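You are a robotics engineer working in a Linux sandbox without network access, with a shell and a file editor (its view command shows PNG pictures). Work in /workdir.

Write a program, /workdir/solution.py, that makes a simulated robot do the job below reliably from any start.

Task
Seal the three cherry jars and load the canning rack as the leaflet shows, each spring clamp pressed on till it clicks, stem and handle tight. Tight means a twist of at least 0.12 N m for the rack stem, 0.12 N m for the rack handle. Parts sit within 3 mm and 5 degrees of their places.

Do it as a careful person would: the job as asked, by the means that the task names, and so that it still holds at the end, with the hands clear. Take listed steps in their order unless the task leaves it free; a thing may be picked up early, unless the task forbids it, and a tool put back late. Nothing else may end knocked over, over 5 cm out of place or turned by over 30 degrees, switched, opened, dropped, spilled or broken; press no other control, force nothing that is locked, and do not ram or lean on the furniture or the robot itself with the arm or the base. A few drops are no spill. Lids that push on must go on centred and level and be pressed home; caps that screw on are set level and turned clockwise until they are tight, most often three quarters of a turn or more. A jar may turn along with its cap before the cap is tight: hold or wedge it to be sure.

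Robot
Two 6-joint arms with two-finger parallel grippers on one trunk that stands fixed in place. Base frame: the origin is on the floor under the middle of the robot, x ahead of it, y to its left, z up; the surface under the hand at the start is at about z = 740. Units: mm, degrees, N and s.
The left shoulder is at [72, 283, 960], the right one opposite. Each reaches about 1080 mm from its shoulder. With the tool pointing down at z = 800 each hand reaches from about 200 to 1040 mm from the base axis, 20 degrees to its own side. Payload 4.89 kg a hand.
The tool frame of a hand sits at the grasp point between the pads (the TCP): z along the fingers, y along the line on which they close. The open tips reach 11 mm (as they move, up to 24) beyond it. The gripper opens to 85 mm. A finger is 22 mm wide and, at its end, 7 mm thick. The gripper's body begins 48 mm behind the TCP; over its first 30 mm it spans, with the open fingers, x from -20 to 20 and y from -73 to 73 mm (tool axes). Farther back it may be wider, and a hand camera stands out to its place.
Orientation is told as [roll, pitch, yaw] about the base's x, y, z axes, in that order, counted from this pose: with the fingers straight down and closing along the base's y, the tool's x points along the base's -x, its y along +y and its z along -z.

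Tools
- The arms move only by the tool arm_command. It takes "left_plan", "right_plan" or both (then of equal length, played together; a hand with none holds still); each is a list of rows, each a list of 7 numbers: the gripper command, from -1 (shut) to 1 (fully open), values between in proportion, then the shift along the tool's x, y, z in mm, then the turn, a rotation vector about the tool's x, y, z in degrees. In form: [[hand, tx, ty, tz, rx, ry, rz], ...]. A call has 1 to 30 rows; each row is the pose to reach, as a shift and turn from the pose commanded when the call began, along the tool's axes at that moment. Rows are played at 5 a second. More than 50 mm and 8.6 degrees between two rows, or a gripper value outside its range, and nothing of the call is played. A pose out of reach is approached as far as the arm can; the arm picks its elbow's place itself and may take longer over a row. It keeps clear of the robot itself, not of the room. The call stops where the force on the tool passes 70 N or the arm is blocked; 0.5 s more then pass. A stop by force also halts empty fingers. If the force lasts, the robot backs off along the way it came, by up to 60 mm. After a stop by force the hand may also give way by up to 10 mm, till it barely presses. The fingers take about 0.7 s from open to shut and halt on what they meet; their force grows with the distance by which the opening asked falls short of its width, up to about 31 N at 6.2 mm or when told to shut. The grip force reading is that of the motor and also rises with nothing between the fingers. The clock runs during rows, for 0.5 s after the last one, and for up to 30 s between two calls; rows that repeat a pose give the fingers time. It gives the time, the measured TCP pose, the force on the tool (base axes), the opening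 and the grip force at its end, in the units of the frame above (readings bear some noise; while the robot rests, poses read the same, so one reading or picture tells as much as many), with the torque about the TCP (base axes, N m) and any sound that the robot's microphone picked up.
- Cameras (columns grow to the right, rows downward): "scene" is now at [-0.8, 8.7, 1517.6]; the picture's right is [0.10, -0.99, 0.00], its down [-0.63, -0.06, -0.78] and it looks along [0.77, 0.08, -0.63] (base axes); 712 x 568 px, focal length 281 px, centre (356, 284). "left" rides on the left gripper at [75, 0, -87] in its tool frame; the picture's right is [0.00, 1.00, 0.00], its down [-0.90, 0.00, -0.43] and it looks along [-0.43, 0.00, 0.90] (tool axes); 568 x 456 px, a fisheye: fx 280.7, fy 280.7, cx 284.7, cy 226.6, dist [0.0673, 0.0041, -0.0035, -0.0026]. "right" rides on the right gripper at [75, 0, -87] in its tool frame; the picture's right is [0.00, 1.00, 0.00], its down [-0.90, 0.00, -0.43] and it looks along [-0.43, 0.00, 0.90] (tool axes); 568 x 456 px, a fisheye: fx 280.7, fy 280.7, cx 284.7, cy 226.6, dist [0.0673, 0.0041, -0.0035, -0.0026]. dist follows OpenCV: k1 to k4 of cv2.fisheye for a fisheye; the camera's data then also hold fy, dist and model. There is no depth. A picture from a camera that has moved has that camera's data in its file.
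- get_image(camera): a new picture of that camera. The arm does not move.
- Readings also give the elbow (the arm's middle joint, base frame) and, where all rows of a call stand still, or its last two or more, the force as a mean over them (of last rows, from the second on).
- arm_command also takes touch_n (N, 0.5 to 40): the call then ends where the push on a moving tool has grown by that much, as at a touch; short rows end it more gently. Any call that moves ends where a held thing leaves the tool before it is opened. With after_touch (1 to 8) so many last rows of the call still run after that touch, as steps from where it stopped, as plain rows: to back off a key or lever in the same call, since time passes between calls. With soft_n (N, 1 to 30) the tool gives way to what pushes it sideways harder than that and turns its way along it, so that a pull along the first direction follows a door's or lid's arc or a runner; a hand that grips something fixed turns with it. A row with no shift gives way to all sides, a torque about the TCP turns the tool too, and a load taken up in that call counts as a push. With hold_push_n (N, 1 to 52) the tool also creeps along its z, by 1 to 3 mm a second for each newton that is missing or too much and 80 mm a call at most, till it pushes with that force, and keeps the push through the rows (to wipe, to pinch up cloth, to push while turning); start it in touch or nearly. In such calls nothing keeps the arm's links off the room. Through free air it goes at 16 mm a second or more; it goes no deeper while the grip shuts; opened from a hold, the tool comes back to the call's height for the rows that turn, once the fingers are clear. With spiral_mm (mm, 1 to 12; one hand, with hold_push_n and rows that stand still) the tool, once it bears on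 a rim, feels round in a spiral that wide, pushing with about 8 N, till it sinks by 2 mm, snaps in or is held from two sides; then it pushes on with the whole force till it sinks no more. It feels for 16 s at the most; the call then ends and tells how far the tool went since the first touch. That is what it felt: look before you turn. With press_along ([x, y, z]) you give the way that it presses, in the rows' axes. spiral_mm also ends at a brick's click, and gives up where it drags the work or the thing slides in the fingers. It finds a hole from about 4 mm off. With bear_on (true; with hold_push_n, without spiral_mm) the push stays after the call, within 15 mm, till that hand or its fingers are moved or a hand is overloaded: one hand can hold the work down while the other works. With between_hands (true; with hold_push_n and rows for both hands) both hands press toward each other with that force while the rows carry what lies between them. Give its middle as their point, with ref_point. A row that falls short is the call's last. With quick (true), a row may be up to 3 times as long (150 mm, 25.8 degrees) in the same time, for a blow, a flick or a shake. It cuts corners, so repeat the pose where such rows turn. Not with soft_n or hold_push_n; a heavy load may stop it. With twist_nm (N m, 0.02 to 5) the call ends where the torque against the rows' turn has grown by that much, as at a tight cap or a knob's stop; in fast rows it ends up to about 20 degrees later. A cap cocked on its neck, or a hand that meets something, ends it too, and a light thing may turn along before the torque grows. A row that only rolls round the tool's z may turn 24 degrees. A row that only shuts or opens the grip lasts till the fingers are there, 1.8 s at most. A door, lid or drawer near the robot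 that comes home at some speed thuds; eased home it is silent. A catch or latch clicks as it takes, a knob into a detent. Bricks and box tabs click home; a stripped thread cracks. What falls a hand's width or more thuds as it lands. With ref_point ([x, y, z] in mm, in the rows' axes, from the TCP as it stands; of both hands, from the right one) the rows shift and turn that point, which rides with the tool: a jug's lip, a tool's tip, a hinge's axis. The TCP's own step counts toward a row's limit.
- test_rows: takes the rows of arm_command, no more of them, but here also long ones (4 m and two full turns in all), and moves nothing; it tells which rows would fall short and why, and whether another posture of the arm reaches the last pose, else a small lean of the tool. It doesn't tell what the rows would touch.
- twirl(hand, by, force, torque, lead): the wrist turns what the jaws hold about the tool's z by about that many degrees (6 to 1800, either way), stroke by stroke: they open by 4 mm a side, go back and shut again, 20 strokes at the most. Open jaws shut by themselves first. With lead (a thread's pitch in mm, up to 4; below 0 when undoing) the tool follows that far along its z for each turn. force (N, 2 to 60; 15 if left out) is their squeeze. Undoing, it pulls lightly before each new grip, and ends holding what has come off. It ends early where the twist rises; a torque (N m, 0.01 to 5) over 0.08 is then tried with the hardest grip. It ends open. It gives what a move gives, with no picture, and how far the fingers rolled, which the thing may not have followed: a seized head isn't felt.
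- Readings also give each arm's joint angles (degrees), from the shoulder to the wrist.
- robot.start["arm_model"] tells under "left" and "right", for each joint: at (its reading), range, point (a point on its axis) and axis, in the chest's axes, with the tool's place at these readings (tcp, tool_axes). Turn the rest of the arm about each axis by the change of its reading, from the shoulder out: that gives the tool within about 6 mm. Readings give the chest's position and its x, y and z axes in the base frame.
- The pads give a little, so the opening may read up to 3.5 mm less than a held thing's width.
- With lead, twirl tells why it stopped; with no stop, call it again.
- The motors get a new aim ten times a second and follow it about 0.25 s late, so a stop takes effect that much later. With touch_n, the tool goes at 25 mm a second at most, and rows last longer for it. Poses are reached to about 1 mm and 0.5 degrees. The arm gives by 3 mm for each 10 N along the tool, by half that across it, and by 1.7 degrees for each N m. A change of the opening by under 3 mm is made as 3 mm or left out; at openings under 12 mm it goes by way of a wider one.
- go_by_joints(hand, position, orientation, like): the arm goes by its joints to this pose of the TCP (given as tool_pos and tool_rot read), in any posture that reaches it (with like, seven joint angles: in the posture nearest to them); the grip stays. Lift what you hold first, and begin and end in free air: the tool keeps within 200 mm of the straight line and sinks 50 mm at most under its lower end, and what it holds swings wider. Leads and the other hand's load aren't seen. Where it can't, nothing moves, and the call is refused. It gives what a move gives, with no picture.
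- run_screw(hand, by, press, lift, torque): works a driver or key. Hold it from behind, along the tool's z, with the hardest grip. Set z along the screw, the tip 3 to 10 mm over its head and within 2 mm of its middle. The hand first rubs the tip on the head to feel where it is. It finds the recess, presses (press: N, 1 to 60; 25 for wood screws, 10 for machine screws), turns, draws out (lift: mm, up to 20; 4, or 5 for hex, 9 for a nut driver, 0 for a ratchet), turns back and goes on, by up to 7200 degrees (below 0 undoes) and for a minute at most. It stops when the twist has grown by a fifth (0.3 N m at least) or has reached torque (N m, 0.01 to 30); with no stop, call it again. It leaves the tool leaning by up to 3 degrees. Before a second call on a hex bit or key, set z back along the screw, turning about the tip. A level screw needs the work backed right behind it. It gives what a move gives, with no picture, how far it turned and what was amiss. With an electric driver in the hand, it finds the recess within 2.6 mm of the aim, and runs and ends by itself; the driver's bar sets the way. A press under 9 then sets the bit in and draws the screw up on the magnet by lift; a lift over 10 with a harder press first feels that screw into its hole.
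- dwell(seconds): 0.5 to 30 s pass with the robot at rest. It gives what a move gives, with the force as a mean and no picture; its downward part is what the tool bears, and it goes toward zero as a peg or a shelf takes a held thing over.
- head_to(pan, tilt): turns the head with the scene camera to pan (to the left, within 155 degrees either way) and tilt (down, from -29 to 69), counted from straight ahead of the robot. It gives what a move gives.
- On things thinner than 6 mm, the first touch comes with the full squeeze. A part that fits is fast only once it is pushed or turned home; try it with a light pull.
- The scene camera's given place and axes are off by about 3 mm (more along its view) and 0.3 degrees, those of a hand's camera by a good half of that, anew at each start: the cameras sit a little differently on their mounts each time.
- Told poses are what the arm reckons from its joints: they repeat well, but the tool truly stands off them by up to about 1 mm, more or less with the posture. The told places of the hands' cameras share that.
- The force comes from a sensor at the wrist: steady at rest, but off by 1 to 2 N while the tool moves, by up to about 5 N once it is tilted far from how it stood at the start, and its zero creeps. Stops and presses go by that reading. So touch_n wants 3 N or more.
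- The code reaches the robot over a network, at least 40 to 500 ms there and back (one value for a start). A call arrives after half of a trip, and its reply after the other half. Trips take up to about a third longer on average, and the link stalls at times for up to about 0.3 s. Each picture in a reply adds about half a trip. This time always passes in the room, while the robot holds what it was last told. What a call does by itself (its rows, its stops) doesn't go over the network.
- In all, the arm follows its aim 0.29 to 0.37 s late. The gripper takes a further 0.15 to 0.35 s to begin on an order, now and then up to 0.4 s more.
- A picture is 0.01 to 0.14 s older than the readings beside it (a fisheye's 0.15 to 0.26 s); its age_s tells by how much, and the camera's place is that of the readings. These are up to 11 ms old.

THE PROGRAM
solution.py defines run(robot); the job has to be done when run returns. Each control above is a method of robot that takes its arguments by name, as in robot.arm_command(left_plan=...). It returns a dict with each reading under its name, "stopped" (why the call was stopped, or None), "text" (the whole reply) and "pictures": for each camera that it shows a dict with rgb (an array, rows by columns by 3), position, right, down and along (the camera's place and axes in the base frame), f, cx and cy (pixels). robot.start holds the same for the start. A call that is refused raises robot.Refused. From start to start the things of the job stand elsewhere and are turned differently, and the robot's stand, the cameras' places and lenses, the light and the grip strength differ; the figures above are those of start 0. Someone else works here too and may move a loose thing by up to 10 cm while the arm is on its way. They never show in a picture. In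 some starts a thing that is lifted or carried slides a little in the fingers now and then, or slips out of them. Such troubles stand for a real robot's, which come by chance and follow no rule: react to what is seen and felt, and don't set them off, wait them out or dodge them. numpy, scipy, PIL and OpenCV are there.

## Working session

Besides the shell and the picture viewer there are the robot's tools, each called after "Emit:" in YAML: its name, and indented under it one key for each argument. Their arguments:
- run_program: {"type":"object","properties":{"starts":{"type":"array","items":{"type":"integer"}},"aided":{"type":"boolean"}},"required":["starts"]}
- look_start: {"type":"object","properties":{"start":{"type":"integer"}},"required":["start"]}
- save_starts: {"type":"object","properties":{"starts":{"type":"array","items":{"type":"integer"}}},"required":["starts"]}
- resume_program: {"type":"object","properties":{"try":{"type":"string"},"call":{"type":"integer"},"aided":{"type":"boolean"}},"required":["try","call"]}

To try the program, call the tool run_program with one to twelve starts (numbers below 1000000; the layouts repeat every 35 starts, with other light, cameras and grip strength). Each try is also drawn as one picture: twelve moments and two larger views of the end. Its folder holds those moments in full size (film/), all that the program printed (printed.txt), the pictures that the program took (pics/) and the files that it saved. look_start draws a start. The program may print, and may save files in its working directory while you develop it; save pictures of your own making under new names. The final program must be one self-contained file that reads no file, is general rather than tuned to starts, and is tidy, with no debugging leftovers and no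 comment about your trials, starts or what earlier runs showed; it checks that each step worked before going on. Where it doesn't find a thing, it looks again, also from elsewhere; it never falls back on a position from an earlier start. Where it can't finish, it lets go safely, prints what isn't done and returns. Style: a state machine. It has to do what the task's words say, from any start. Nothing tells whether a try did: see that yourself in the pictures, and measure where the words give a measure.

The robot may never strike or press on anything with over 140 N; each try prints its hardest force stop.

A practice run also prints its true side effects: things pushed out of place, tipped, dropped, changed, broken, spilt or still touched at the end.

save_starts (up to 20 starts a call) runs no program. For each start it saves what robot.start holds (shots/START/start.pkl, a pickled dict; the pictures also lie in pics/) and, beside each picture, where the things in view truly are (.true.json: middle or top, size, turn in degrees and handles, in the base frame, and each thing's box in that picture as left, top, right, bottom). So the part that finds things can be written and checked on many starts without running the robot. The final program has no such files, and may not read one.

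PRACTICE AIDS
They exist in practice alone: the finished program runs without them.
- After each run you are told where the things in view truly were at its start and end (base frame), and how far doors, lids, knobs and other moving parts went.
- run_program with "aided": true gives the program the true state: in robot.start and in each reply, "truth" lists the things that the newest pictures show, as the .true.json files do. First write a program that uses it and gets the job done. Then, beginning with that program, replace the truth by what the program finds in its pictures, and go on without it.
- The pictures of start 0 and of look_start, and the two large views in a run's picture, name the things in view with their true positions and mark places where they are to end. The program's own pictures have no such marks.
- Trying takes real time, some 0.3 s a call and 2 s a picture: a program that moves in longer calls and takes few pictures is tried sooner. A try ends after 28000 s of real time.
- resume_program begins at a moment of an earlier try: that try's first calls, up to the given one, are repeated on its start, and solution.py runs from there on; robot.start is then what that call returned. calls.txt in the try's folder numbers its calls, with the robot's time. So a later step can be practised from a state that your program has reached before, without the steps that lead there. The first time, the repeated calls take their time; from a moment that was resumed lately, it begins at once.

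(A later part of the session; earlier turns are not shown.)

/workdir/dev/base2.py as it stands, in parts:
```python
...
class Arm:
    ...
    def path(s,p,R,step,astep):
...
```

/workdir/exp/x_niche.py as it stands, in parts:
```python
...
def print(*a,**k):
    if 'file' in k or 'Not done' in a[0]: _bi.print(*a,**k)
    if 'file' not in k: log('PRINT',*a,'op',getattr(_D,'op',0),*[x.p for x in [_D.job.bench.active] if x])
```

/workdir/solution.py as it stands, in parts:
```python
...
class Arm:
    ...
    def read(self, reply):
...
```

Emit:
run_program:
  starts: [173,174,175,176,177,178,179,180,181,182,183,184]

```text
start 173: the program ran to its end; ended at 1838 s after 1116 calls; force stops 0; side effects: none; picture: runs/039_start173/film.png
truly, at the start (base frame, mm): canning rack middle [796.0, 22.0, 752.0], turned 145.0 degrees; cherry jar middle [748.0, 501.0, 767.0], turned 1.0 degrees; rubber ring middle [721.0, 305.0, 757.0], turned 180.0 degrees; glass lid middle [725.0, 217.0, 753.0], turned -90.0 degrees; cherry jar middle [836.0, 407.0, 785.0], turned -119.0 degrees; rubber ring middle [821.0, 305.0, 757.0], turned 180.0 degrees; glass lid middle [825.0, 217.0, 753.0], turned -90.0 degrees; cherry jar middle [952.0, 411.0, 785.0], turned -30.0 degrees; rubber ring middle [921.0, 305.0, 757.0], turned 180.0 degrees; glass lid middle [925.0, 217.0, 753.0], turned -90.0 degrees; retainer wheel middle [733.0, -340.0, 754.0], turned -13.0 degrees; spring clamp middle [762.0, -231.0, 755.0], turned -175.0 degrees; spring clamp middle [879.0, -357.0, 755.0], turned -63.0 degrees; spring clamp middle [891.0, -242.0, 755.0], turned -29.0 degrees; rack stem middle [923.0, -186.0, 802.0], turned -91.0 degrees; rack handle middle [945.0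, -330.0, 764.0], turned 8.0 degrees
truly, at the end (base frame, mm): canning rack middle [604.0, 24.0, 752.0], turned 89.0 degrees; cherry jar middle [576.0, -24.0, 784.0], turned -69.0 degrees; rubber ring middle [574.0, 75.0, 814.0], turned 119.0 degrees; glass lid middle [576.0, 71.0, 821.0], turned -40.0 degrees; cherry jar middle [659.0, 23.0, 784.0], turned 179.0 degrees; rubber ring middle [573.0, -28.0, 814.0], turned -121.0 degrees; glass lid middle [575.0, -25.0, 821.0], turned -109.0 degrees; cherry jar middle [577.0, 71.0, 784.0], turned -67.0 degrees; rubber ring middle [662.0, 22.0, 814.0], turned 0.0 degrees; glass lid middle [659.0, 23.0, 821.0], turned -110.0 degrees; retainer wheel middle [604.0, 24.0, 844.0], turned 29.0 degrees; spring clamp middle [577.0, 71.0, 820.0], turned -151.0 degrees; spring clamp middle [659.0, 23.0, 820.0], turned 30.0 degrees; spring clamp middle [576.0, -24.0, 820.0], turned 29.0 degrees; rack stem middle [604.0, 24.0, 806.0], turned -70.0 degrees; rack handle middle [604.0, 24.0, 867.0], turned 46.0 degrees
While seating the jars: the fingers met something on their way to the jar.
While seating the jars: the jar slipped out of the fingers.
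While setting the clamps on: the clamp slipped out of the fingers.
All is done.

start 174: the program ran to its end; ended at 2016 s after 1054 calls; force stops 0; side effects: none; picture: runs/039_start174/film.png
truly, at the start (base frame, mm): canning rack middle [846.0, 67.0, 752.0], turned -98.0 degrees; cherry jar middle [529.0, 274.0, 777.0], turned -100.0 degrees; rubber ring middle [721.0, 355.0, 757.0], turned 180.0 degrees; glass lid middle [719.0, 248.0, 753.0], turned -131.0 degrees; cherry jar middle [814.0, 501.0, 782.0], turned -18.0 degrees; rubber ring middle [821.0, 355.0, 757.0], turned 180.0 degrees; glass lid middle [817.0, 252.0, 753.0], turned -7.0 degrees; cherry jar middle [930.0, 551.0, 767.0], turned 1.0 degrees; rubber ring middle [921.0, 355.0, 757.0], turned 180.0 degrees; glass lid middle [925.0, 267.0, 753.0], turned -90.0 degrees; retainer wheel middle [755.0, -334.0, 754.0], turned -85.0 degrees; spring clamp middle [717.0, -111.0, 754.0], turned 141.0 degrees; spring clamp middle [825.0, -113.0, 755.0], turned 2.0 degrees; spring clamp middle [872.0, -238.0, 755.0], turned 148.0 degrees; rack stem middle [925.0, -160.0, 802.0], turned -90.0 degrees; rack handle middle [936.0, -319.0, 764.0], turned -108.0 degrees
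truly, at the end (base frame, mm): canning rack middle [606.0, 60.0, 752.0], turned -146.0 degrees; cherry jar middle [575.0, 106.0, 784.0], turned -119.0 degrees; rubber ring middle [572.0, 110.0, 814.0], turned 124.0 degrees; glass lid middle [574.0, 106.0, 821.0], turned -92.0 degrees; cherry jar middle [581.0, 11.0, 784.0], turned -67.0 degrees; rubber ring middle [580.0, 8.0, 814.0], turned -118.0 degrees; glass lid middle [581.0, 12.0, 821.0], turned -25.0 degrees; cherry jar middle [660.0, 63.0, 784.0], turned -116.0 degrees; rubber ring middle [664.0, 64.0, 814.0], turned 3.0 degrees; glass lid middle [661.0, 64.0, 821.0], turned -112.0 degrees; retainer wheel middle [606.0, 60.0, 844.0], turned -25.0 degrees; spring clamp middle [581.0, 11.0, 820.0], turned -146.0 degrees; spring clamp middle [575.0, 106.0, 820.0], turned 33.0 degrees; spring clamp middle [660.0, 63.0, 820.0], turned -146.0 degrees; rack stem middle [606.0, 60.0, 806.0], turned -66.0 degrees; rack handle middle [606.0, 60.0, 867.0], turned -69.0 degrees
While setting the clamps on: the clamp slipped out of the fingers.
All is done.

start 175: the program ran to its end; ended at 1940 s after 1123 calls; force stops 0; side effects: none; picture: runs/039_start175/film.png
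truly, at the start (base frame, mm): canning rack middle [864.0, 11.0, 752.0], turned 154.0 degrees; cherry jar middle [754.0, 498.0, 767.0], turned 176.0 degrees; rubber ring middle [771.0, 305.0, 757.0], turned 180.0 degrees; glass lid middle [786.0, 190.0, 753.0], turned -147.0 degrees; cherry jar middle [875.0, 390.0, 785.0], turned -90.0 degrees; rubber ring middle [871.0, 305.0, 757.0], turned 180.0 degrees; glass lid middle [875.0, 217.0, 753.0], turned -90.0 degrees; cherry jar middle [1011.0, 426.0, 785.0], turned -115.0 degrees; rubber ring middle [971.0, 305.0, 757.0], turned 180.0 degrees; glass lid middle [955.0, 214.0, 753.0], turned -18.0 degrees; retainer wheel middle [792.0, -338.0, 754.0], turned -88.0 degrees; spring clamp middle [756.0, -211.0, 768.0], turned -88.0 degrees; spring clamp middle [950.0, -409.0, 755.0], turned 94.0 degrees; spring clamp middle [1001.0, -414.0, 754.0], turned -71.0 degrees; rack stem middle [966.0, -205.0, 802.0], turned -88.0 degrees; rack handle middle [938.0, -260.0, 764.0], turned 24.0 degrees
truly, at the end (base frame, mm): canning rack middle [650.0, 11.0, 752.0], turned 94.0 degrees; cherry jar middle [625.0, -38.0, 784.0], turned 84.0 degrees; rubber ring middle [617.0, 58.0, 814.0], turned 124.0 degrees; glass lid middle [619.0, 56.0, 821.0], turned -93.0 degrees; cherry jar middle [619.0, 56.0, 784.0], turned -116.0 degrees; rubber ring middle [623.0, -41.0, 814.0], turned -115.0 degrees; glass lid middle [625.0, -38.0, 821.0], turned -118.0 degrees; cherry jar middle [704.0, 14.0, 784.0], turned -138.0 degrees; rubber ring middle [709.0, 13.0, 814.0], turned 4.0 degrees; glass lid middle [705.0, 13.0, 821.0], turned -19.0 degrees; retainer wheel middle [650.0, 11.0, 844.0], turned 152.0 degrees; spring clamp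 middle [619.0, 56.0, 820.0], turned 34.0 degrees; spring clamp middle [625.0, -38.0, 820.0], turned -146.0 degrees; spring clamp middle [704.0, 14.0, 820.0], turned 34.0 degrees; rack stem middle [650.0, 11.0, 806.0], turned -67.0 degrees; rack handle middle [650.0, 11.0, 867.0], turned 54.0 degrees
While setting the clamps on: the clamp slipped out of the fingers.
While putting the wheel on: the wheel does not sit right.
All is done.

start 176: the program ran to its end; ended at 1604 s after 928 calls; force stops 0; side effects: none; picture: runs/039_start176/film.png
truly, at the start (base frame, mm): canning rack middle [781.0, 13.0, 752.0], turned -106.0 degrees; cherry jar middle [678.0, 419.0, 785.0], turned 79.0 degrees; rubber ring middle [721.0, 305.0, 757.0], turned 180.0 degrees; glass lid middle [725.0, 217.0, 753.0], turned -90.0 degrees; cherry jar middle [788.0, 390.0, 785.0], turned 38.0 degrees; rubber ring middle [821.0, 305.0, 757.0], turned 180.0 degrees; glass lid middle [825.0, 217.0, 753.0], turned -90.0 degrees; cherry jar middle [950.0, 493.0, 767.0], turned 7.0 degrees; rubber ring middle [921.0, 305.0, 757.0], turned 180.0 degrees; glass lid middle [910.0, 212.0, 753.0], turned 51.0 degrees; retainer wheel middle [742.0, -336.0, 754.0], turned -63.0 degrees; spring clamp middle [706.0, -231.0, 755.0], turned 3.0 degrees; spring clamp middle [959.0, -344.0, 755.0], turned 116.0 degrees; spring clamp middle [836.0, -146.0, 751.0], turned 133.0 degrees; rack stem middle [925.0, -210.0, 802.0], turned -90.0 degrees; rack handle middle [875.0, -288.0, 764.0], turned -20.0 degrees
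truly, at the end (base frame, mm): canning rack middle [603.0, 9.0, 752.0], turned -149.0 degrees; cherry jar middle [574.0, 56.0, 784.0], turned 37.0 degrees; rubber ring middle [573.0, 60.0, 814.0], turned 122.0 degrees; glass lid middle [574.0, 56.0, 821.0], turned -49.0 degrees; cherry jar middle [658.0, 9.0, 784.0], turned 39.0 degrees; rubber ring middle [574.0, -43.0, 814.0], turned -120.0 degrees; glass lid middle [575.0, -40.0, 821.0], turned -119.0 degrees; cherry jar middle [576.0, -40.0, 784.0], turned -76.0 degrees; rubber ring middle [661.0, 9.0, 814.0], turned 1.0 degrees; glass lid middle [658.0, 8.0, 821.0], turned 38.0 degrees; retainer wheel middle [603.0, 9.0, 844.0], turned -30.0 degrees; spring clamp middle [574.0, 56.0, 820.0], turned 32.0 degrees; spring clamp middle [658.0, 9.0, 820.0], turned -149.0 degrees; spring clamp middle [576.0, -40.0, 820.0], turned -150.0 degrees; rack stem middle [603.0, 9.0, 806.0], turned -69.0 degrees; rack handle middle [603.0, 9.0, 867.0], turned 3.0 degrees
truly, parts that move: kitchen door lever turns from 0 (shut) to 40 (open) degrees: -0 at the start, -0 to -0 on the way, -0 at the end
While seating the jars: the jar is no longer where it was.
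All is done.

start 177: the program ran to its end; ended at 1588 s after 959 calls; force stops 0; side effects: none; picture: runs/039_start177/film.png
truly, at the start (base frame, mm): canning rack middle [834.0, -64.0, 752.0], turned -98.0 degrees; cherry jar middle [737.0, 145.0, 785.0], turned 176.0 degrees; rubber ring middle [721.0, 255.0, 757.0], turned 180.0 degrees; glass lid middle [596.0, 302.0, 745.0], turned -84.0 degrees; cherry jar middle [822.0, 377.0, 785.0], turned -90.0 degrees; rubber ring middle [821.0, 255.0, 757.0], turned 180.0 degrees; glass lid middle [825.0, 167.0, 753.0], turned -90.0 degrees; cherry jar middle [990.0, 365.0, 782.0], turned -40.0 degrees; rubber ring middle [921.0, 255.0, 757.0], turned 180.0 degrees; glass lid middle [925.0, 114.0, 751.0], turned 170.0 degrees; retainer wheel middle [701.0, -388.0, 754.0], turned -96.0 degrees; spring clamp middle [756.0, -258.0, 755.0], turned -106.0 degrees; spring clamp middle [840.0, -354.0, 755.0], turned 160.0 degrees; spring clamp middle [979.0, -350.0, 754.0], turned -138.0 degrees; rack stem middle [925.0, -260.0, 802.0], turned -90.0 degrees; rack handle middle [932.0, -457.0, 764.0], turned -5.0 degrees
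truly, at the end (base frame, mm): canning rack middle [606.0, -38.0, 752.0], turned -153.0 degrees; cherry jar middle [580.0, 10.0, 784.0], turned 162.0 degrees; rubber ring middle [578.0, 13.0, 814.0], turned 118.0 degrees; glass lid middle [581.0, 10.0, 821.0], turned -127.0 degrees; cherry jar middle [576.0, -84.0, 784.0], turned -162.0 degrees; rubber ring middle [574.0, -88.0, 814.0], turned -123.0 degrees; glass lid middle [576.0, -85.0, 821.0], turned -111.0 degrees; cherry jar middle [661.0, -41.0, 784.0], turned -76.0 degrees; rubber ring middle [665.0, -42.0, 814.0], turned -2.0 degrees; glass lid middle [661.0, -41.0, 821.0], turned 139.0 degrees; retainer wheel middle [606.0, -38.0, 844.0], turned -33.0 degrees; spring clamp middle [580.0, 10.0, 820.0], turned -152.0 degrees; spring clamp middle [576.0, -84.0, 820.0], turned -153.0 degrees; spring clamp middle [661.0, -41.0, 820.0], turned -152.0 degrees; rack stem middle [606.0, -38.0, 806.0], turned -73.0 degrees; rack handle middle [606.0, -38.0, 867.0], turned 28.0 degrees
All is done.

start 178: the program ran to its end; ended at 1557 s after 903 calls; force stops 0; side effects: none; picture: runs/039_start178/film.png
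truly, at the start (base frame, mm): canning rack middle [838.0, -50.0, 752.0], turned -72.0 degrees; cherry jar middle [584.0, 364.0, 777.0], turned -172.0 degrees; rubber ring middle [721.0, 255.0, 757.0], turned 180.0 degrees; glass lid middle [725.0, 167.0, 753.0], turned -90.0 degrees; cherry jar middle [848.0, 337.0, 785.0], turned -171.0 degrees; rubber ring middle [821.0, 255.0, 757.0], turned 180.0 degrees; glass lid middle [811.0, 129.0, 753.0], turned 62.0 degrees; cherry jar middle [960.0, 344.0, 785.0], turned 50.0 degrees; rubber ring middle [921.0, 255.0, 757.0], turned 180.0 degrees; glass lid middle [928.0, 130.0, 753.0], turned -13.0 degrees; retainer wheel middle [723.0, -449.0, 754.0], turned 106.0 degrees; spring clamp middle [639.0, -318.0, 747.0], turned 168.0 degrees; spring clamp middle [799.0, -279.0, 766.0], turned 102.0 degrees; spring clamp middle [925.0, -313.0, 755.0], turned 158.0 degrees; rack stem middle [925.0, -260.0, 802.0], turned -90.0 degrees; rack handle middle [911.0, -209.0, 764.0], turned 4.0 degrees
truly, at the end (base frame, mm): canning rack middle [603.0, -41.0, 752.0], turned -30.0 degrees; cherry jar middle [574.0, -89.0, 784.0], turned 108.0 degrees; rubber ring middle [572.0, -93.0, 814.0], turned -119.0 degrees; glass lid middle [574.0, -90.0, 821.0], turned -114.0 degrees; cherry jar middle [657.0, -42.0, 784.0], turned 121.0 degrees; rubber ring middle [661.0, -42.0, 814.0], turned -1.0 degrees; glass lid middle [657.0, -42.0, 821.0], turned 88.0 degrees; cherry jar middle [574.0, 6.0, 784.0], turned 93.0 degrees; rubber ring middle [572.0, 9.0, 814.0], turned 120.0 degrees; glass lid middle [574.0, 6.0, 821.0], turned -32.0 degrees; retainer wheel middle [602.0, -40.0, 844.0], turned 150.0 degrees; spring clamp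 middle [574.0, -89.0, 820.0], turned 150.0 degrees; spring clamp middle [657.0, -42.0, 820.0], turned 150.0 degrees; spring clamp middle [574.0, 6.0, 820.0], turned 151.0 degrees; rack stem middle [603.0, -41.0, 806.0], turned -70.0 degrees; rack handle middle [603.0, -41.0, 867.0], turned 15.0 degrees
While putting the lids on: the lid slipped out of the fingers.
All is done.

start 179: the program ran to its end; ended at 1604 s after 908 calls; force stops 0; side effects: none; picture: runs/039_start179/film.png
truly, at the start (base frame, mm): canning rack middle [826.0, 13.0, 752.0], turned 11.0 degrees; cherry jar middle [531.0, 371.0, 777.0], turned 87.0 degrees; rubber ring middle [721.0, 305.0, 757.0], turned 180.0 degrees; glass lid middle [734.0, 187.0, 753.0], turned -37.0 degrees; cherry jar middle [806.0, 416.0, 785.0], turned 27.0 degrees; rubber ring middle [821.0, 305.0, 757.0], turned 180.0 degrees; glass lid middle [828.0, 183.0, 753.0], turned -27.0 degrees; cherry jar middle [925.0, 390.0, 785.0], turned -90.0 degrees; rubber ring middle [921.0, 305.0, 757.0], turned 180.0 degrees; glass lid middle [925.0, 217.0, 753.0], turned -90.0 degrees; retainer wheel middle [754.0, -329.0, 754.0], turned 89.0 degrees; spring clamp middle [697.0, -176.0, 755.0], turned -159.0 degrees; spring clamp middle [770.0, -210.0, 768.0], turned -90.0 degrees; spring clamp middle [982.0, -320.0, 752.0], turned 92.0 degrees; rack stem middle [925.0, -210.0, 802.0], turned -90.0 degrees; rack handle middle [955.0, -431.0, 757.0], turned -159.0 degrees
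truly, at the end (base frame, mm): canning rack middle [604.0, 8.0, 752.0], turned -30.0 degrees; cherry jar middle [576.0, 55.0, 784.0], turned 60.0 degrees; rubber ring middle [575.0, 59.0, 814.0], turned 119.0 degrees; glass lid middle [576.0, 56.0, 821.0], turned 16.0 degrees; cherry jar middle [575.0, -40.0, 784.0], turned -18.0 degrees; rubber ring middle [572.0, -43.0, 814.0], turned -121.0 degrees; glass lid middle [574.0, -40.0, 821.0], turned -55.0 degrees; cherry jar middle [658.0, 8.0, 784.0], turned -156.0 degrees; rubber ring middle [661.0, 8.0, 814.0], turned -2.0 degrees; glass lid middle [658.0, 7.0, 821.0], turned -105.0 degrees; retainer wheel middle [603.0, 9.0, 844.0], turned 151.0 degrees; spring clamp middle [576.0, 55.0, 820.0], turned -151.0 degrees; spring clamp middle [575.0, -40.0, 820.0], turned 29.0 degrees; spring clamp middle [658.0, 8.0, 820.0], turned -150.0 degrees; rack stem middle [604.0, 8.0, 806.0], turned -71.0 degrees; rack handle middle [604.0, 8.0, 867.0], turned -87.0 degrees
truly, parts that move: kitchen door turns from 0 (shut) to 100 (open) degrees: 94 at the start, 94 to 94 on the way, 94 at the end
While setting the clamps on: there is no room to fit the clamp.
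All is done.

start 180: the program ran to its end; ended at 1740 s after 993 calls; force stops 0; side effects: none; picture: runs/039_start180/film.png
truly, at the start (base frame, mm): canning rack middle [885.0, 99.0, 752.0], turned 4.0 degrees; cherry jar middle [618.0, 464.0, 777.0], turned -130.0 degrees; rubber ring middle [771.0, 405.0, 757.0], turned 180.0 degrees; glass lid middle [775.0, 317.0, 753.0], turned -90.0 degrees; cherry jar middle [845.0, 534.0, 785.0], turned -72.0 degrees; rubber ring middle [871.0, 405.0, 757.0], turned 180.0 degrees; glass lid middle [887.0, 280.0, 753.0], turned -116.0 degrees; cherry jar middle [1038.0, 514.0, 782.0], turned -93.0 degrees; rubber ring middle [971.0, 405.0, 757.0], turned 180.0 degrees; glass lid middle [975.0, 317.0, 753.0], turned -90.0 degrees; retainer wheel middle [764.0, -276.0, 754.0], turned 135.0 degrees; spring clamp middle [803.0, -156.0, 755.0], turned 1.0 degrees; spring clamp middle [919.0, -183.0, 755.0], turned -60.0 degrees; spring clamp middle [831.0, -55.0, 754.0], turned 127.0 degrees; rack stem middle [975.0, -110.0, 802.0], turned -90.0 degrees; rack handle middle [988.0, -306.0, 764.0], turned 131.0 degrees
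truly, at the end (base frame, mm): canning rack middle [653.0, 109.0, 752.0], turned -29.0 degrees; cherry jar middle [623.0, 156.0, 784.0], turned -168.0 degrees; rubber ring middle [621.0, 160.0, 814.0], turned 121.0 degrees; glass lid middle [623.0, 157.0, 821.0], turned -144.0 degrees; cherry jar middle [626.0, 60.0, 784.0], turned -115.0 degrees; rubber ring middle [624.0, 57.0, 814.0], turned -119.0 degrees; glass lid middle [626.0, 60.0, 821.0], turned -139.0 degrees; cherry jar middle [707.0, 109.0, 784.0], turned -115.0 degrees; rubber ring middle [712.0, 109.0, 814.0], turned 2.0 degrees; glass lid middle [708.0, 109.0, 821.0], turned -104.0 degrees; retainer wheel middle [653.0, 110.0, 844.0], turned 150.0 degrees; spring clamp middle [626.0, 60.0, 820.0], turned 31.0 degrees; spring clamp middle [707.0, 109.0, 820.0], turned 31.0 degrees; spring clamp middle [623.0, 156.0, 820.0], turned -149.0 degrees; rack stem middle [653.0, 109.0, 806.0], turned -110.0 degrees; rack handle middle [653.0, 109.0, 867.0], turned 159.0 degrees
While putting the wheel on: the wheel does not sit right.
All is done.

start 181: the program ran to its end; ended at 1479 s after 899 calls; force stops 0; side effects: none; picture: runs/039_start181/film.png
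truly, at the start (base frame, mm): canning rack middle [827.0, 24.0, 752.0], turned -98.0 degrees; cherry jar middle [700.0, 451.0, 785.0], turned -128.0 degrees; rubber ring middle [719.0, 346.0, 757.0], turned 180.0 degrees; glass lid middle [723.0, 258.0, 753.0], turned -90.0 degrees; cherry jar middle [823.0, 431.0, 785.0], turned -90.0 degrees; rubber ring middle [819.0, 346.0, 757.0], turned 180.0 degrees; glass lid middle [809.0, 231.0, 753.0], turned -149.0 degrees; cherry jar middle [960.0, 469.0, 785.0], turned 3.0 degrees; rubber ring middle [919.0, 346.0, 757.0], turned 180.0 degrees; glass lid middle [907.0, 221.0, 753.0], turned 54.0 degrees; retainer wheel middle [764.0, -345.0, 754.0], turned 81.0 degrees; spring clamp middle [715.0, -160.0, 768.0], turned -90.0 degrees; spring clamp middle [770.0, -160.0, 768.0], turned -90.0 degrees; spring clamp middle [910.0, -225.0, 755.0], turned -29.0 degrees; rack stem middle [925.0, -160.0, 802.0], turned -90.0 degrees; rack handle middle [912.0, -317.0, 764.0], turned 31.0 degrees
truly, at the end (base frame, mm): canning rack middle [606.0, 59.0, 752.0], turned -146.0 degrees; cherry jar middle [575.0, 104.0, 784.0], turned -162.0 degrees; rubber ring middle [573.0, 108.0, 814.0], turned 125.0 degrees; glass lid middle [574.0, 104.0, 821.0], turned -51.0 degrees; cherry jar middle [582.0, 9.0, 784.0], turned -142.0 degrees; rubber ring middle [580.0, 5.0, 814.0], turned -116.0 degrees; glass lid middle [582.0, 8.0, 821.0], turned -164.0 degrees; cherry jar middle [660.0, 62.0, 784.0], turned -34.0 degrees; rubber ring middle [664.0, 62.0, 814.0], turned 5.0 degrees; glass lid middle [660.0, 62.0, 821.0], turned 41.0 degrees; retainer wheel middle [606.0, 58.0, 844.0], turned 154.0 degrees; spring clamp middle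 [575.0, 104.0, 820.0], turned -145.0 degrees; spring clamp middle [582.0, 9.0, 820.0], turned -146.0 degrees; spring clamp middle [660.0, 62.0, 820.0], turned 34.0 degrees; rack stem middle [606.0, 59.0, 806.0], turned -66.0 degrees; rack handle middle [606.0, 59.0, 867.0], turned 72.0 degrees
All is done.

start 182: the program ran to its end; ended at 1726 s after 922 calls; force stops 0; side effects: none; picture: runs/039_start182/film.png
truly, at the start (base frame, mm): canning rack middle [776.0, 59.0, 752.0], turned 81.0 degrees; cherry jar middle [691.0, 468.0, 785.0], turned 115.0 degrees; rubber ring middle [721.0, 355.0, 757.0], turned 180.0 degrees; glass lid middle [730.0, 238.0, 753.0], turned -141.0 degrees; cherry jar middle [791.0, 468.0, 785.0], turned 25.0 degrees; rubber ring middle [821.0, 355.0, 757.0], turned 180.0 degrees; glass lid middle [820.0, 230.0, 753.0], turned 160.0 degrees; cherry jar middle [892.0, 429.0, 785.0], turned -94.0 degrees; rubber ring middle [921.0, 355.0, 757.0], turned 180.0 degrees; glass lid middle [921.0, 220.0, 752.0], turned 167.0 degrees; retainer wheel middle [701.0, -328.0, 754.0], turned -130.0 degrees; spring clamp middle [698.0, -93.0, 755.0], turned 19.0 degrees; spring clamp middle [867.0, -195.0, 755.0], turned 81.0 degrees; spring clamp middle [884.0, -103.0, 755.0], turned 34.0 degrees; rack stem middle [916.0, -158.0, 802.0], turned -98.0 degrees; rack handle middle [931.0, -301.0, 764.0], turned -145.0 degrees
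truly, at the end (base frame, mm): canning rack middle [596.0, 67.0, 752.0], turned 88.0 degrees; cherry jar middle [567.0, 20.0, 784.0], turned 34.0 degrees; rubber ring middle [566.0, 17.0, 814.0], turned -122.0 degrees; glass lid middle [568.0, 20.0, 821.0], turned -157.0 degrees; cherry jar middle [652.0, 65.0, 784.0], turned -32.0 degrees; rubber ring middle [656.0, 65.0, 814.0], turned -1.0 degrees; glass lid middle [652.0, 65.0, 821.0], turned -180.0 degrees; cherry jar middle [570.0, 115.0, 784.0], turned -86.0 degrees; rubber ring middle [568.0, 118.0, 814.0], turned 119.0 degrees; glass lid middle [570.0, 115.0, 821.0], turned 150.0 degrees; retainer wheel middle [596.0, 67.0, 844.0], turned -92.0 degrees; spring clamp middle [567.0, 20.0, 820.0], turned 149.0 degrees; spring clamp middle [570.0, 115.0, 820.0], turned 145.0 degrees; spring clamp middle [652.0, 65.0, 820.0], turned 149.0 degrees; rack stem middle [596.0, 67.0, 806.0], turned -72.0 degrees; rack handle middle [596.0, 67.0, 867.0], turned -117.0 degrees
All is done.

start 183: the program ran to its end; ended at 1795 s after 964 calls; force stops 0; side effects: none; picture: runs/039_start183/film.png
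truly, at the start (base frame, mm): canning rack middle [822.0, 42.0, 752.0], turned 77.0 degrees; cherry jar middle [597.0, 390.0, 777.0], turned -46.0 degrees; rubber ring middle [721.0, 355.0, 757.0], turned 180.0 degrees; glass lid middle [623.0, 477.0, 745.0], turned -96.0 degrees; cherry jar middle [789.0, 443.0, 785.0], turned 78.0 degrees; rubber ring middle [821.0, 355.0, 757.0], turned 180.0 degrees; glass lid middle [810.0, 215.0, 751.0], turned -144.0 degrees; cherry jar middle [964.0, 469.0, 785.0], turned -112.0 degrees; rubber ring middle [921.0, 355.0, 757.0], turned 180.0 degrees; glass lid middle [933.0, 228.0, 753.0], turned 119.0 degrees; retainer wheel middle [700.0, -330.0, 754.0], turned 97.0 degrees; spring clamp middle [714.0, -128.0, 755.0], turned 146.0 degrees; spring clamp middle [856.0, -349.0, 755.0], turned -104.0 degrees; spring clamp middle [863.0, -235.0, 755.0], turned 96.0 degrees; rack stem middle [925.0, -160.0, 802.0], turned -90.0 degrees; rack handle middle [883.0, -107.0, 764.0], turned -167.0 degrees
truly, at the end (base frame, mm): canning rack middle [605.0, 59.0, 752.0], turned 90.0 degrees; cherry jar middle [576.0, 11.0, 784.0], turned -128.0 degrees; rubber ring middle [574.0, 7.0, 814.0], turned -120.0 degrees; glass lid middle [575.0, 106.0, 821.0], turned -66.0 degrees; cherry jar middle [659.0, 58.0, 784.0], turned 7.0 degrees; rubber ring middle [663.0, 59.0, 814.0], turned 0.0 degrees; glass lid middle [576.0, 10.0, 821.0], turned -168.0 degrees; cherry jar middle [576.0, 106.0, 784.0], turned -60.0 degrees; rubber ring middle [573.0, 110.0, 814.0], turned 119.0 degrees; glass lid middle [658.0, 59.0, 821.0], turned 92.0 degrees; retainer wheel middle [605.0, 58.0, 844.0], turned 30.0 degrees; spring clamp middle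 [576.0, 11.0, 820.0], turned 150.0 degrees; spring clamp middle [576.0, 106.0, 820.0], turned -30.0 degrees; spring clamp middle [659.0, 58.0, 820.0], turned 150.0 degrees; rack stem middle [605.0, 59.0, 806.0], turned -70.0 degrees; rack handle middle [605.0, 59.0, 867.0], turned -153.0 degrees
All is done.

start 184: the program ran to its end; ended at 1834 s after 949 calls; force stops 0; side effects: none; picture: runs/039_start184/film.png
truly, at the start (base frame, mm): canning rack middle [840.0, -40.0, 752.0], turned -166.0 degrees; cherry jar middle [712.0, 344.0, 785.0], turned -74.0 degrees; rubber ring middle [721.0, 255.0, 757.0], turned 180.0 degrees; glass lid middle [725.0, 167.0, 753.0], turned -90.0 degrees; cherry jar middle [810.0, 372.0, 785.0], turned -111.0 degrees; rubber ring middle [821.0, 255.0, 757.0], turned 180.0 degrees; glass lid middle [825.0, 167.0, 753.0], turned -90.0 degrees; cherry jar middle [918.0, 402.0, 781.0], turned 66.0 degrees; rubber ring middle [921.0, 255.0, 757.0], turned 180.0 degrees; glass lid middle [918.0, 145.0, 753.0], turned 63.0 degrees; retainer wheel middle [735.0, -372.0, 754.0], turned 27.0 degrees; spring clamp middle [710.0, -208.0, 768.0], turned -53.0 degrees; spring clamp middle [946.0, -365.0, 755.0], turned 127.0 degrees; spring clamp middle [819.0, -205.0, 755.0], turned 179.0 degrees; rack stem middle [917.0, -243.0, 802.0], turned -91.0 degrees; rack handle middle [962.0, -297.0, 764.0], turned -67.0 degrees
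truly, at the end (base frame, mm): canning rack middle [600.0, -29.0, 752.0], turned -150.0 degrees; cherry jar middle [572.0, -78.0, 784.0], turned -157.0 degrees; rubber ring middle [570.0, -81.0, 814.0], turned -118.0 degrees; glass lid middle [572.0, -78.0, 821.0], turned -106.0 degrees; cherry jar middle [655.0, -30.0, 784.0], turned 178.0 degrees; rubber ring middle [659.0, -30.0, 814.0], turned 0.0 degrees; glass lid middle [655.0, -30.0, 821.0], turned -150.0 degrees; cherry jar middle [572.0, 18.0, 784.0], turned 54.0 degrees; rubber ring middle [571.0, 22.0, 814.0], turned 119.0 degrees; glass lid middle [573.0, 18.0, 821.0], turned 94.0 degrees; retainer wheel middle [600.0, -28.0, 844.0], turned -30.0 degrees; spring clamp middle [572.0, -78.0, 820.0], turned -30.0 degrees; spring clamp middle [572.0, 18.0, 820.0], turned 150.0 degrees; spring clamp middle [655.0, -30.0, 820.0], turned 150.0 degrees; rack stem middle [600.0, -29.0, 806.0], turned -70.0 degrees; rack handle middle [600.0, -29.0, 867.0], turned -34.0 degrees
All is done.
```

```bash
cd /workdir && cmp solution.py solution_v8.py && echo same-as-run && ls runs/039_start173 && ls runs/039_start173/film && tail -5 runs/039_start173/calls.txt | cut -c1-300 && cat runs/039_start173/printed.txt && ls start0/pics
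```

```text
same-as-run
calls.txt
film
film.png
pics
printed.txt
solution.py
00_0s.png
01_80s.png
02_115s.png
03_187s.png
04_297s.png
05_465s.png
06_641s.png
07_885s.png
08_1088s.png
09_1341s.png
10_1565s.png
11_1838s.png
1112 1830.9 s get_image
1113 1833.1 s arm_command
1114 1833.2 s get_image
1115 1834.5 s arm_command
1116 1838.0 s arm_command
While seating the jars: the fingers met something on their way to the jar.
While seating the jars: the jar slipped out of the fingers.
While setting the clamps on: the clamp slipped out of the fingers.
All is done.
000_left.json
000_left.png
000_right.json
000_right.png
000_scene.json
000_scene.png
```

View /workdir/runs/039_start173/film.png

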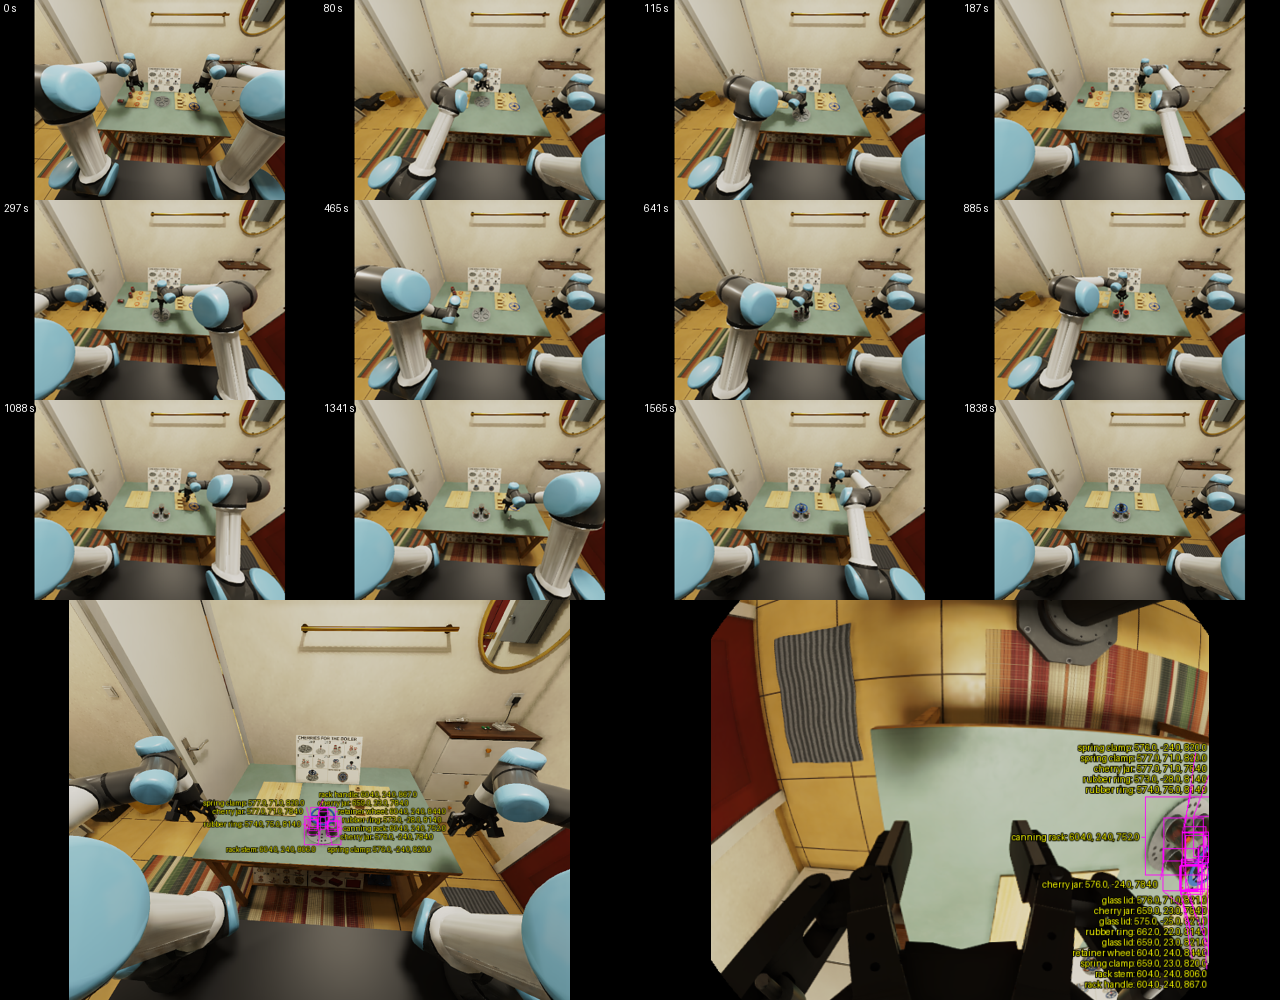

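```bash
cd /workdir/dev && cat > j39.py <<'EOF'
import numpy as np, glob, cv2
# rack(x,y,yaw); jars; rings(x,y,yaw); lids; clamps(x,y,yaw); wheel(x,y,yaw); stem(x,y,yaw); handle
E={
173:((604,24,89),[(576,-24),(659,23),(577,71)],[(574,75,119),(573,-28,-121),(662,22,0)],[(576,71),(575,-25),(659,23)],[(577,71,-151),(659,23,30),(576,-24,29)],(604,24,29),(604,24,-70),(604,24)),
174:((606,60,-146),[(575,106),(581,11),(660,63)],[(572,110,124),(580,8,-118),(664,64,3)],[(574,106),(581,12),(661,64)],[(581,11,-146),(575,106,33),(660,63,-146)],(606,60,-25),(606,60,-66),(606,60)),
175:((650,11,94),[(625,-38),(619,56),(704,14)],[(617,58,124),(623,-41,-115),(709,13,4)],[(619,56),(625,-38),(705,13)],[(619,56,34),(625,-38,-146),(704,14,34)],(650,11,152),(650,11,-67),(650,11)),
176:((603,9,-149),[(574,56),(658,9),(576,-40)],[(573,60,122),(574,-43,-120),(661,9,1)],[(574,56),(575,-40),(658,8)],[(574,56,32),(658,9,-149),(576,-40,-150)],(603,9,-30),(603,9,-69),(603,9)),
177:((606,-38,-153),[(580,10),(576,-84),(661,-41)],[(578,13,118),(574,-88,-123),(665,-42,-2)],[(581,10),(576,-85),(661,-41)],[(580,10,-152),(576,-84,-153),(661,-41,-152)],(606,-38,-33),(606,-38,-73),(606,-38)),
178:((603,-41,-30),[(574,-89),(657,-42),(574,6)],[(572,-93,-119),(661,-42,-1),(572,9,120)],[(574,-90),(657,-42),(574,6)],[(574,-89,150),(657,-42,150),(574,6,151)],(602,-40,150),(603,-41,-70),(603,-41)),
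179:((604,8,-30),[(576,55),(575,-40),(658,8)],[(575,59,119),(572,-43,-121),(661,8,-2)],[(576,56),(574,-40),(658,7)],[(576,55,-151),(575,-40,29),(658,8,-150)],(603,9,151),(604,8,-71),(604,8)),
180:((653,109,-29),[(623,156),(626,60),(707,109)],[(621,160,121),(624,57,-119),(712,109,2)],[(623,157),(626,60),(708,109)],[(626,60,31),(707,109,31),(623,156,-149)],(653,110,150),(653,109,-110),(653,109)),
181:((606,59,-146),[(575,104),(582,9),(660,62)],[(573,108,125),(580,5,-116),(664,62,5)],[(574,104),(582,8),(660,62)],[(575,104,-145),(582,9,-146),(660,62,34)],(606,58,154),(606,59,-66),(606,59)),
182:((596,67,88),[(567,20),(652,65),(570,115)],[(566,17,-122),(656,65,-1),(568,118,119)],[(568,20),(652,65),(570,115)],[(567,20,149),(570,115,145),(652,65,149)],(596,67,-92),(596,67,-72),(596,67)),
183:((605,59,90),[(576,11),(659,58),(576,106)],[(574,7,-120),(663,59,0),(573,110,119)],[(575,106),(576,10),(658,59)],[(576,11,150),(576,106,-30),(659,58,150)],(605,58,30),(605,59,-70),(605,59)),
184:((600,-29,-150),[(572,-78),(655,-30),(572,18)],[(570,-81,-118),(659,-30,0),(571,22,119)],[(572,-78),(655,-30),(573,18)],[(572,-78,-30),(572,18,150),(655,-30,150)],(600,-28,-30),(600,-29,-70),(600,-29))}
w=lambda a,p:(a+p/2)%p-p/2
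h=lambda a:np.array([np.cos(np.radians(a)),np.sin(np.radians(a))])
print('start | worst mm: jar ring lid clamp wheel | worst deg: ring clamp wheel | stem vs hard stop')
for s,(r,J,R,L,C,W,S,H) in E.items():
    c=np.array(r[:2],float); seats=[c+55*h(r[2]+a) for a in(-90,30,150)]
    def worst(ps):
        d=[[np.linalg.norm(np.array(p)-q) for q in seats] for p in ps]; assert sorted(np.argmin(d,1))==[0,1,2]; return np.min(d,1).max()
    ry=max(abs(w(y-np.degrees(np.arctan2(*(min(seats,key=lambda q:np.linalg.norm(q-(x,yy)))-c)[::-1])),360)) for x,yy,y in R)
    cy=max(abs(w(y-r[2],60)) for *_,y in C); par=max(abs(w(a[2]-b[2],180)) for a in C for b in C)
    print(s,'| %.1f %.1f %.1f %.1f %.1f | %.0f %.0f (parallel within %.0f) %.0f | %.0f'%(worst(J),worst([np.array(p[:2])-4*h(p[2]) for p in R]),worst(L),worst([p[:2] for p in C]),np.linalg.norm(c-W[:2]),ry,cy,par,abs(w(W[2]-r[2],60)),w(S[2]-r[2],20)))
T=[]
for s in E:
    f=sorted(glob.glob('/workdir/runs/039_start%d/pics/*_right.png'%s))[-1]; im=cv2.imread(f)[20:290,150:420]
    im=cv2.resize(im,(380,380),interpolation=cv2.INTER_CUBIC); cv2.putText(im,str(s),(4,18),0,.6,(255,0,255),2); T.append(im)
cv2.imwrite('/workdir/v/end039.png',np.vstack([np.hstack(T[i:i+4]) for i in(0,4,8)]))
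EOF
python3 j39.py
```

```text
start | worst mm: jar ring lid clamp wheel | worst deg: ring clamp wheel | stem vs hard stop
173 | 1.2 1.6 2.0 1.2 0.0 | 1 1 (parallel within 1) 0 | 1
174 | 1.2 1.5 1.7 1.2 0.0 | 2 1 (parallel within 1) 1 | 0
175 | 1.2 2.1 1.8 1.2 0.0 | 1 0 (parallel within 0) 2 | -1
176 | 1.0 1.4 2.0 1.0 0.0 | 1 1 (parallel within 2) 1 | 0
177 | 1.4 1.9 1.0 1.4 0.0 | 1 1 (parallel within 1) 0 | 0
178 | 1.6 1.9 2.0 1.6 1.4 | 1 1 (parallel within 1) 0 | 0
179 | 1.5 2.4 2.5 1.5 1.4 | 2 1 (parallel within 1) 1 | -1
180 | 1.7 1.7 1.9 1.7 1.0 | 1 0 (parallel within 0) 1 | -1
181 | 1.2 1.5 1.6 1.2 1.0 | 1 1 (parallel within 1) 0 | 0
182 | 1.0 1.3 1.2 1.0 0.0 | 1 3 (parallel within 4) 0 | 0
183 | 1.6 2.6 2.6 1.6 1.0 | 1 0 (parallel within 0) 0 | 0
184 | 1.5 1.0 1.5 1.5 1.0 | 2 0 (parallel within 0) 0 | 0
```

View /workdir/v/end039.png

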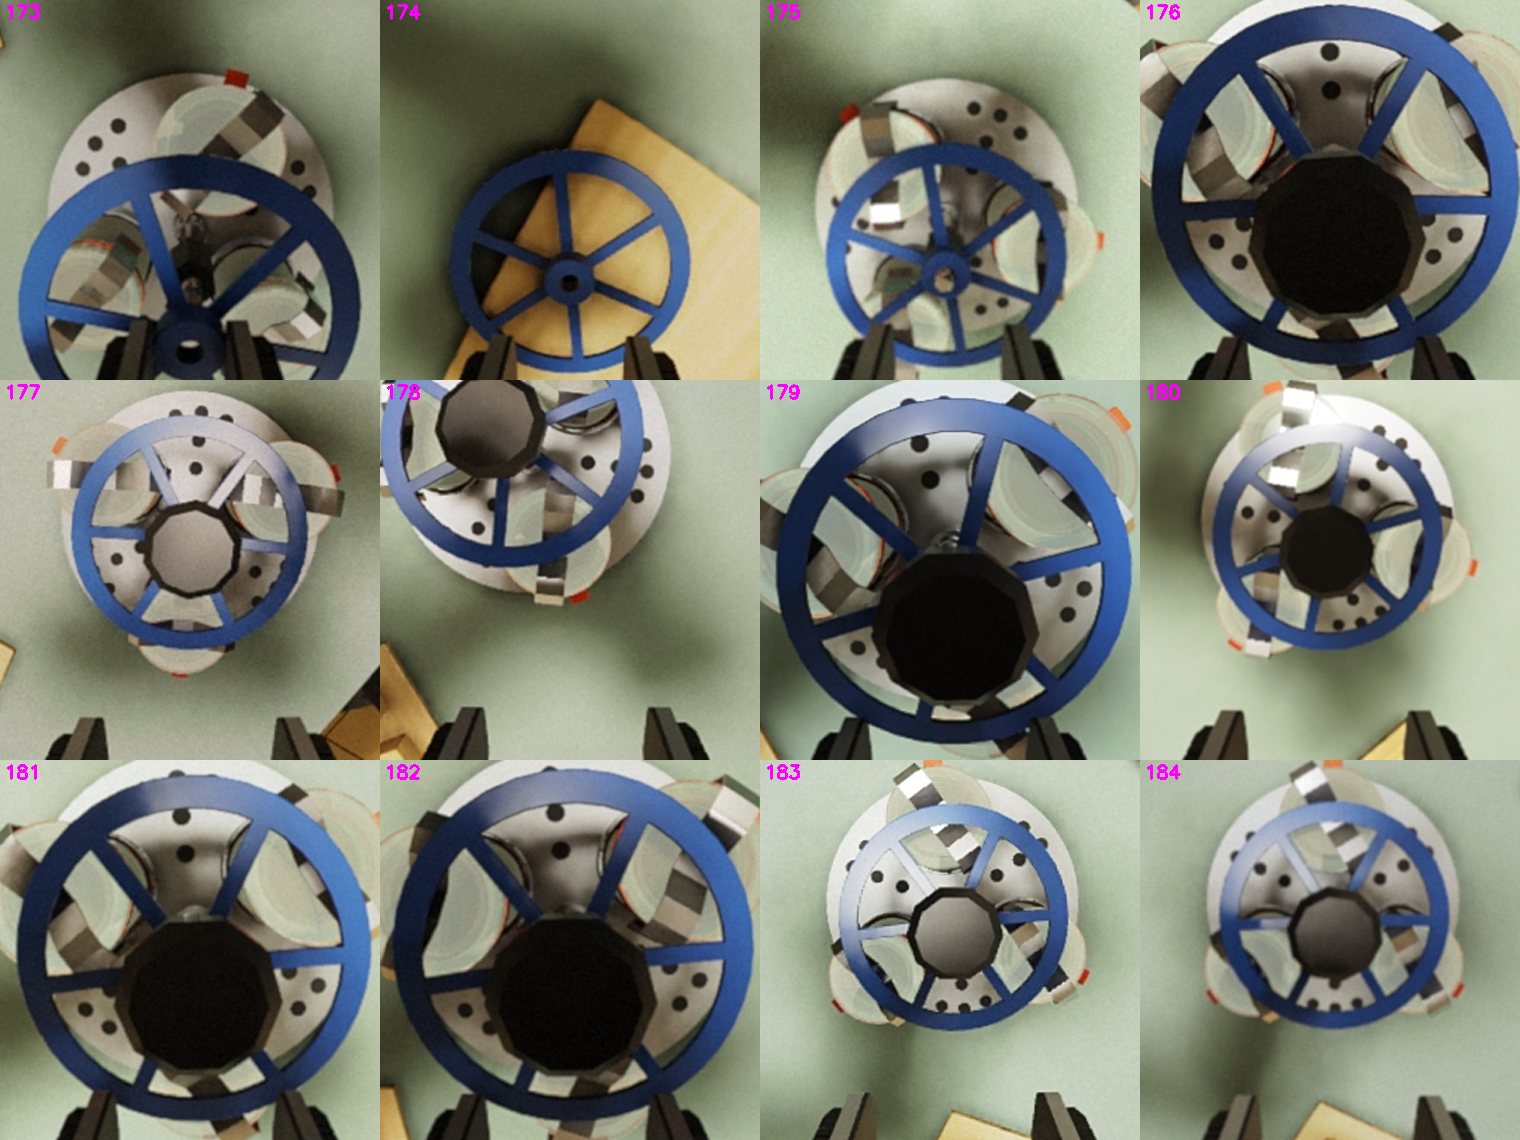

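```bash
cd /workdir && cmp solution.py runs/039_start184/solution.py && echo "identical to the file that ran"; grep -n "^import\|^from" solution.py; grep -n -i "open(\|pickle\|truth\|np.load\|imread\|imwrite\|sleep\|TODO\|debug" solution.py; echo "--- comments"; grep -n "#" solution.py | grep -v "# ----" | cut -c1-170; echo "--- prints"; grep -n "print(" solution.py | cut -c1-150; python3 - <<'EOF'
import ast,re,collections
s=open('/workdir/solution.py').read(); t=ast.parse(s)
names={n.name for n in ast.walk(t) if isinstance(n,(ast.FunctionDef,ast.ClassDef))}|{x.id for n in t.body if isinstance(n,ast.Assign) for g in n.targets for x in ast.walk(g) if isinstance(x,ast.Name)}
print('unused:',[n for n in names if len(re.findall(r'\b%s\b'%n,s))<2 and not n.startswith('__')])
EOF
```

```text
identical to the file that ran
5:import math
6:from collections import Counter
7:from dataclasses import dataclass, field
8:from enum import Enum
9:from functools import lru_cache
10:from itertools import product
12:import cv2
13:import numpy as np
14:from scipy.optimize import least_squares, linprog
15:from scipy.spatial.transform import Rotation
--- comments
105:        self.load = self.hold = None     # what the hand holds, in the tool's frame, and by which hold
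106:        self.lost = None                 # where it last lost a part from its fingers or from sight
349:#
350:# A cue turns colour profiles, taken across a contour from the inside outward,
351:# into the strength of the edge that the contour should show.
453:    point: tuple                # lies midway between the pads
455:    depths: tuple               # how far the fingertips go below the point, best first
456:    across: tuple = ()          # the ways the fingers may close; none for any way round the axis
457:    gap: float = 7.0            # room left between each pad and the part
458:    lean: float = 55.0          # how far the fingers may lean
459:    mounts: bool = True         # whether the part can go onto the rack from this hold
460:    gropes: bool = False        # whether the fingers go on toward the best depth until they touch what the part lies on
461:    asides: tuple = (0,)        # how far off the middle the open fingers may stand, to drag the part as they shut
462:    skews: tuple = (0,)         # how far askew they may stand, to turn the part as they shut
477:    least: tuple = (0.2,)       # the least share of its contours that a real part shows, standing and lying
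478:    pale: np.ndarray = None     # points at which neither red nor orange can show
696:BOARDS_FROM_EDGE, HALF_TABLE = 430, 587     # from between the boards to the table's near edge, and to its sides
699:# The rails under the rings, less their ends: those lie so close to the tabs that the fingers find them by touch.
802:LEVEL = 4, 4, 0.05, 0.1, 0.1, 5     # the slack of a thing whose height and tilt are known
1133:SLIDES = {JAR: 26, STEM: 26}    # how far the long parts can slide down and yet stay in the fingers
1191:    further: float      # how much deeper the fingers may feel their way
1318:SWEEPS = (250, 0, 0), (200, 50, -50), (200, -20, 60)    # the camera's distance, and a shift of the views
1330:        self.loose = []         # parts that are not in their places
1331:        self.mounted = []       # parts in their places, in the rack's frame
1334:        self.blocked = []       # places where something was in the way of putting a part down
1574:        detour = 60 if thing.middle[0] > place[0] + 60 else 1000    # a part that lies in the open gains nothing by one
1653:        for shift in (0, 0.8, 1.6) if thing.kind is RING else (0,):     # a ring's tab hardly stands out from the rails
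1738:    height: float       # of its foot over the rack's plate as it is let go
1739:    rim: float          # how much higher it stops when it misses
1740:    yaws: range         # how it may be turned on the rack
1741:    peg: bool = False   # whether it must be felt to go onto a thread, rather than finding its own way
1742:    lean: float = 21    # how far the hand may lean
1753:# Where a part that meets a rim is tried next: along the pads, and across them.
1758:COVERS = {RING: LID, LID: CLAMP, WHEEL: HANDLE}     # parts that lie loose until another holds them down
1760:SNUG, TIGHT, HARD = 0.1, 0.17, 0.3      # N m: the twist as a part seats, once it is tight, and at its thread's end
1761:TRIES = 8       # for each single step
1995:        if kind is LID:     # it looks the same either way up, but stands too high when it is upside down
--- prints
1057:def footprint(thing):
1070:                free &= np.linalg.norm((points - core)[..., :2], axis=-1) > footprint(other)
1087:        if len(sure) < count and all(apart(hint.middle, thing.middle) > footprint(thing) for thing in sure):
1092:                found = [a for k, a in enumerate(found) if all(apart(a.middle, b.middle) > footprint(b) for b in found[:k])]
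1786:            print('Not done:', ', '.join(state.value for state in states[states.index(first):states.index(State.DONE)]))
1801:            print(f'While {self.state.value}: {trouble}.')
1941:        print('All is done.' if abs(offset) <= 5 else f'Not done: the wheel has turned by {offset:.0f} degrees.')
1956:                print(f'A {part.kind.name} has been knocked out of its place.')
unused: []
```

```bash
cd /workdir && python3 - <<'EOF'
import glob,os,cv2,numpy as np
T=[]
for s in (173,174,175):
    F=glob.glob('runs/039_start%d/pics/*_right.png'%s); f=max(F,key=lambda f:int(os.path.basename(f).split('_')[0]))
    print(s,'alphabetical last',os.path.basename(sorted(F)[-1]),'true last',os.path.basename(f))
    im=cv2.resize(cv2.imread(f)[0:290,135:425],(440,440),interpolation=cv2.INTER_CUBIC); cv2.putText(im,str(s),(4,18),0,.6,(255,0,255),2); T.append(im)
cv2.imwrite('v/end039b.png',np.hstack(T))
EOF
grep -h -v "All is done" runs/039_start*/printed.txt | sort | uniq -c; grep -l slipped runs/039_start*/printed.txt | wc -l
cmp solution.py solution_v8.py && echo unchanged
```

```text
173 alphabetical last 998_right.png true last 1177_right.png
174 alphabetical last 990_right.png true last 1117_right.png
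175 alphabetical last 998_right.png true last 1185_right.png
      1 While putting the lids on: the lid slipped out of the fingers.
      2 While putting the wheel on: the wheel does not sit right.
      1 While seating the jars: the fingers met something on their way to the jar.
      1 While seating the jars: the jar is no longer where it was.
      1 While seating the jars: the jar slipped out of the fingers.
      3 While setting the clamps on: the clamp slipped out of the fingers.
      1 While setting the clamps on: there is no room to fit the clamp.
4
unchanged
```

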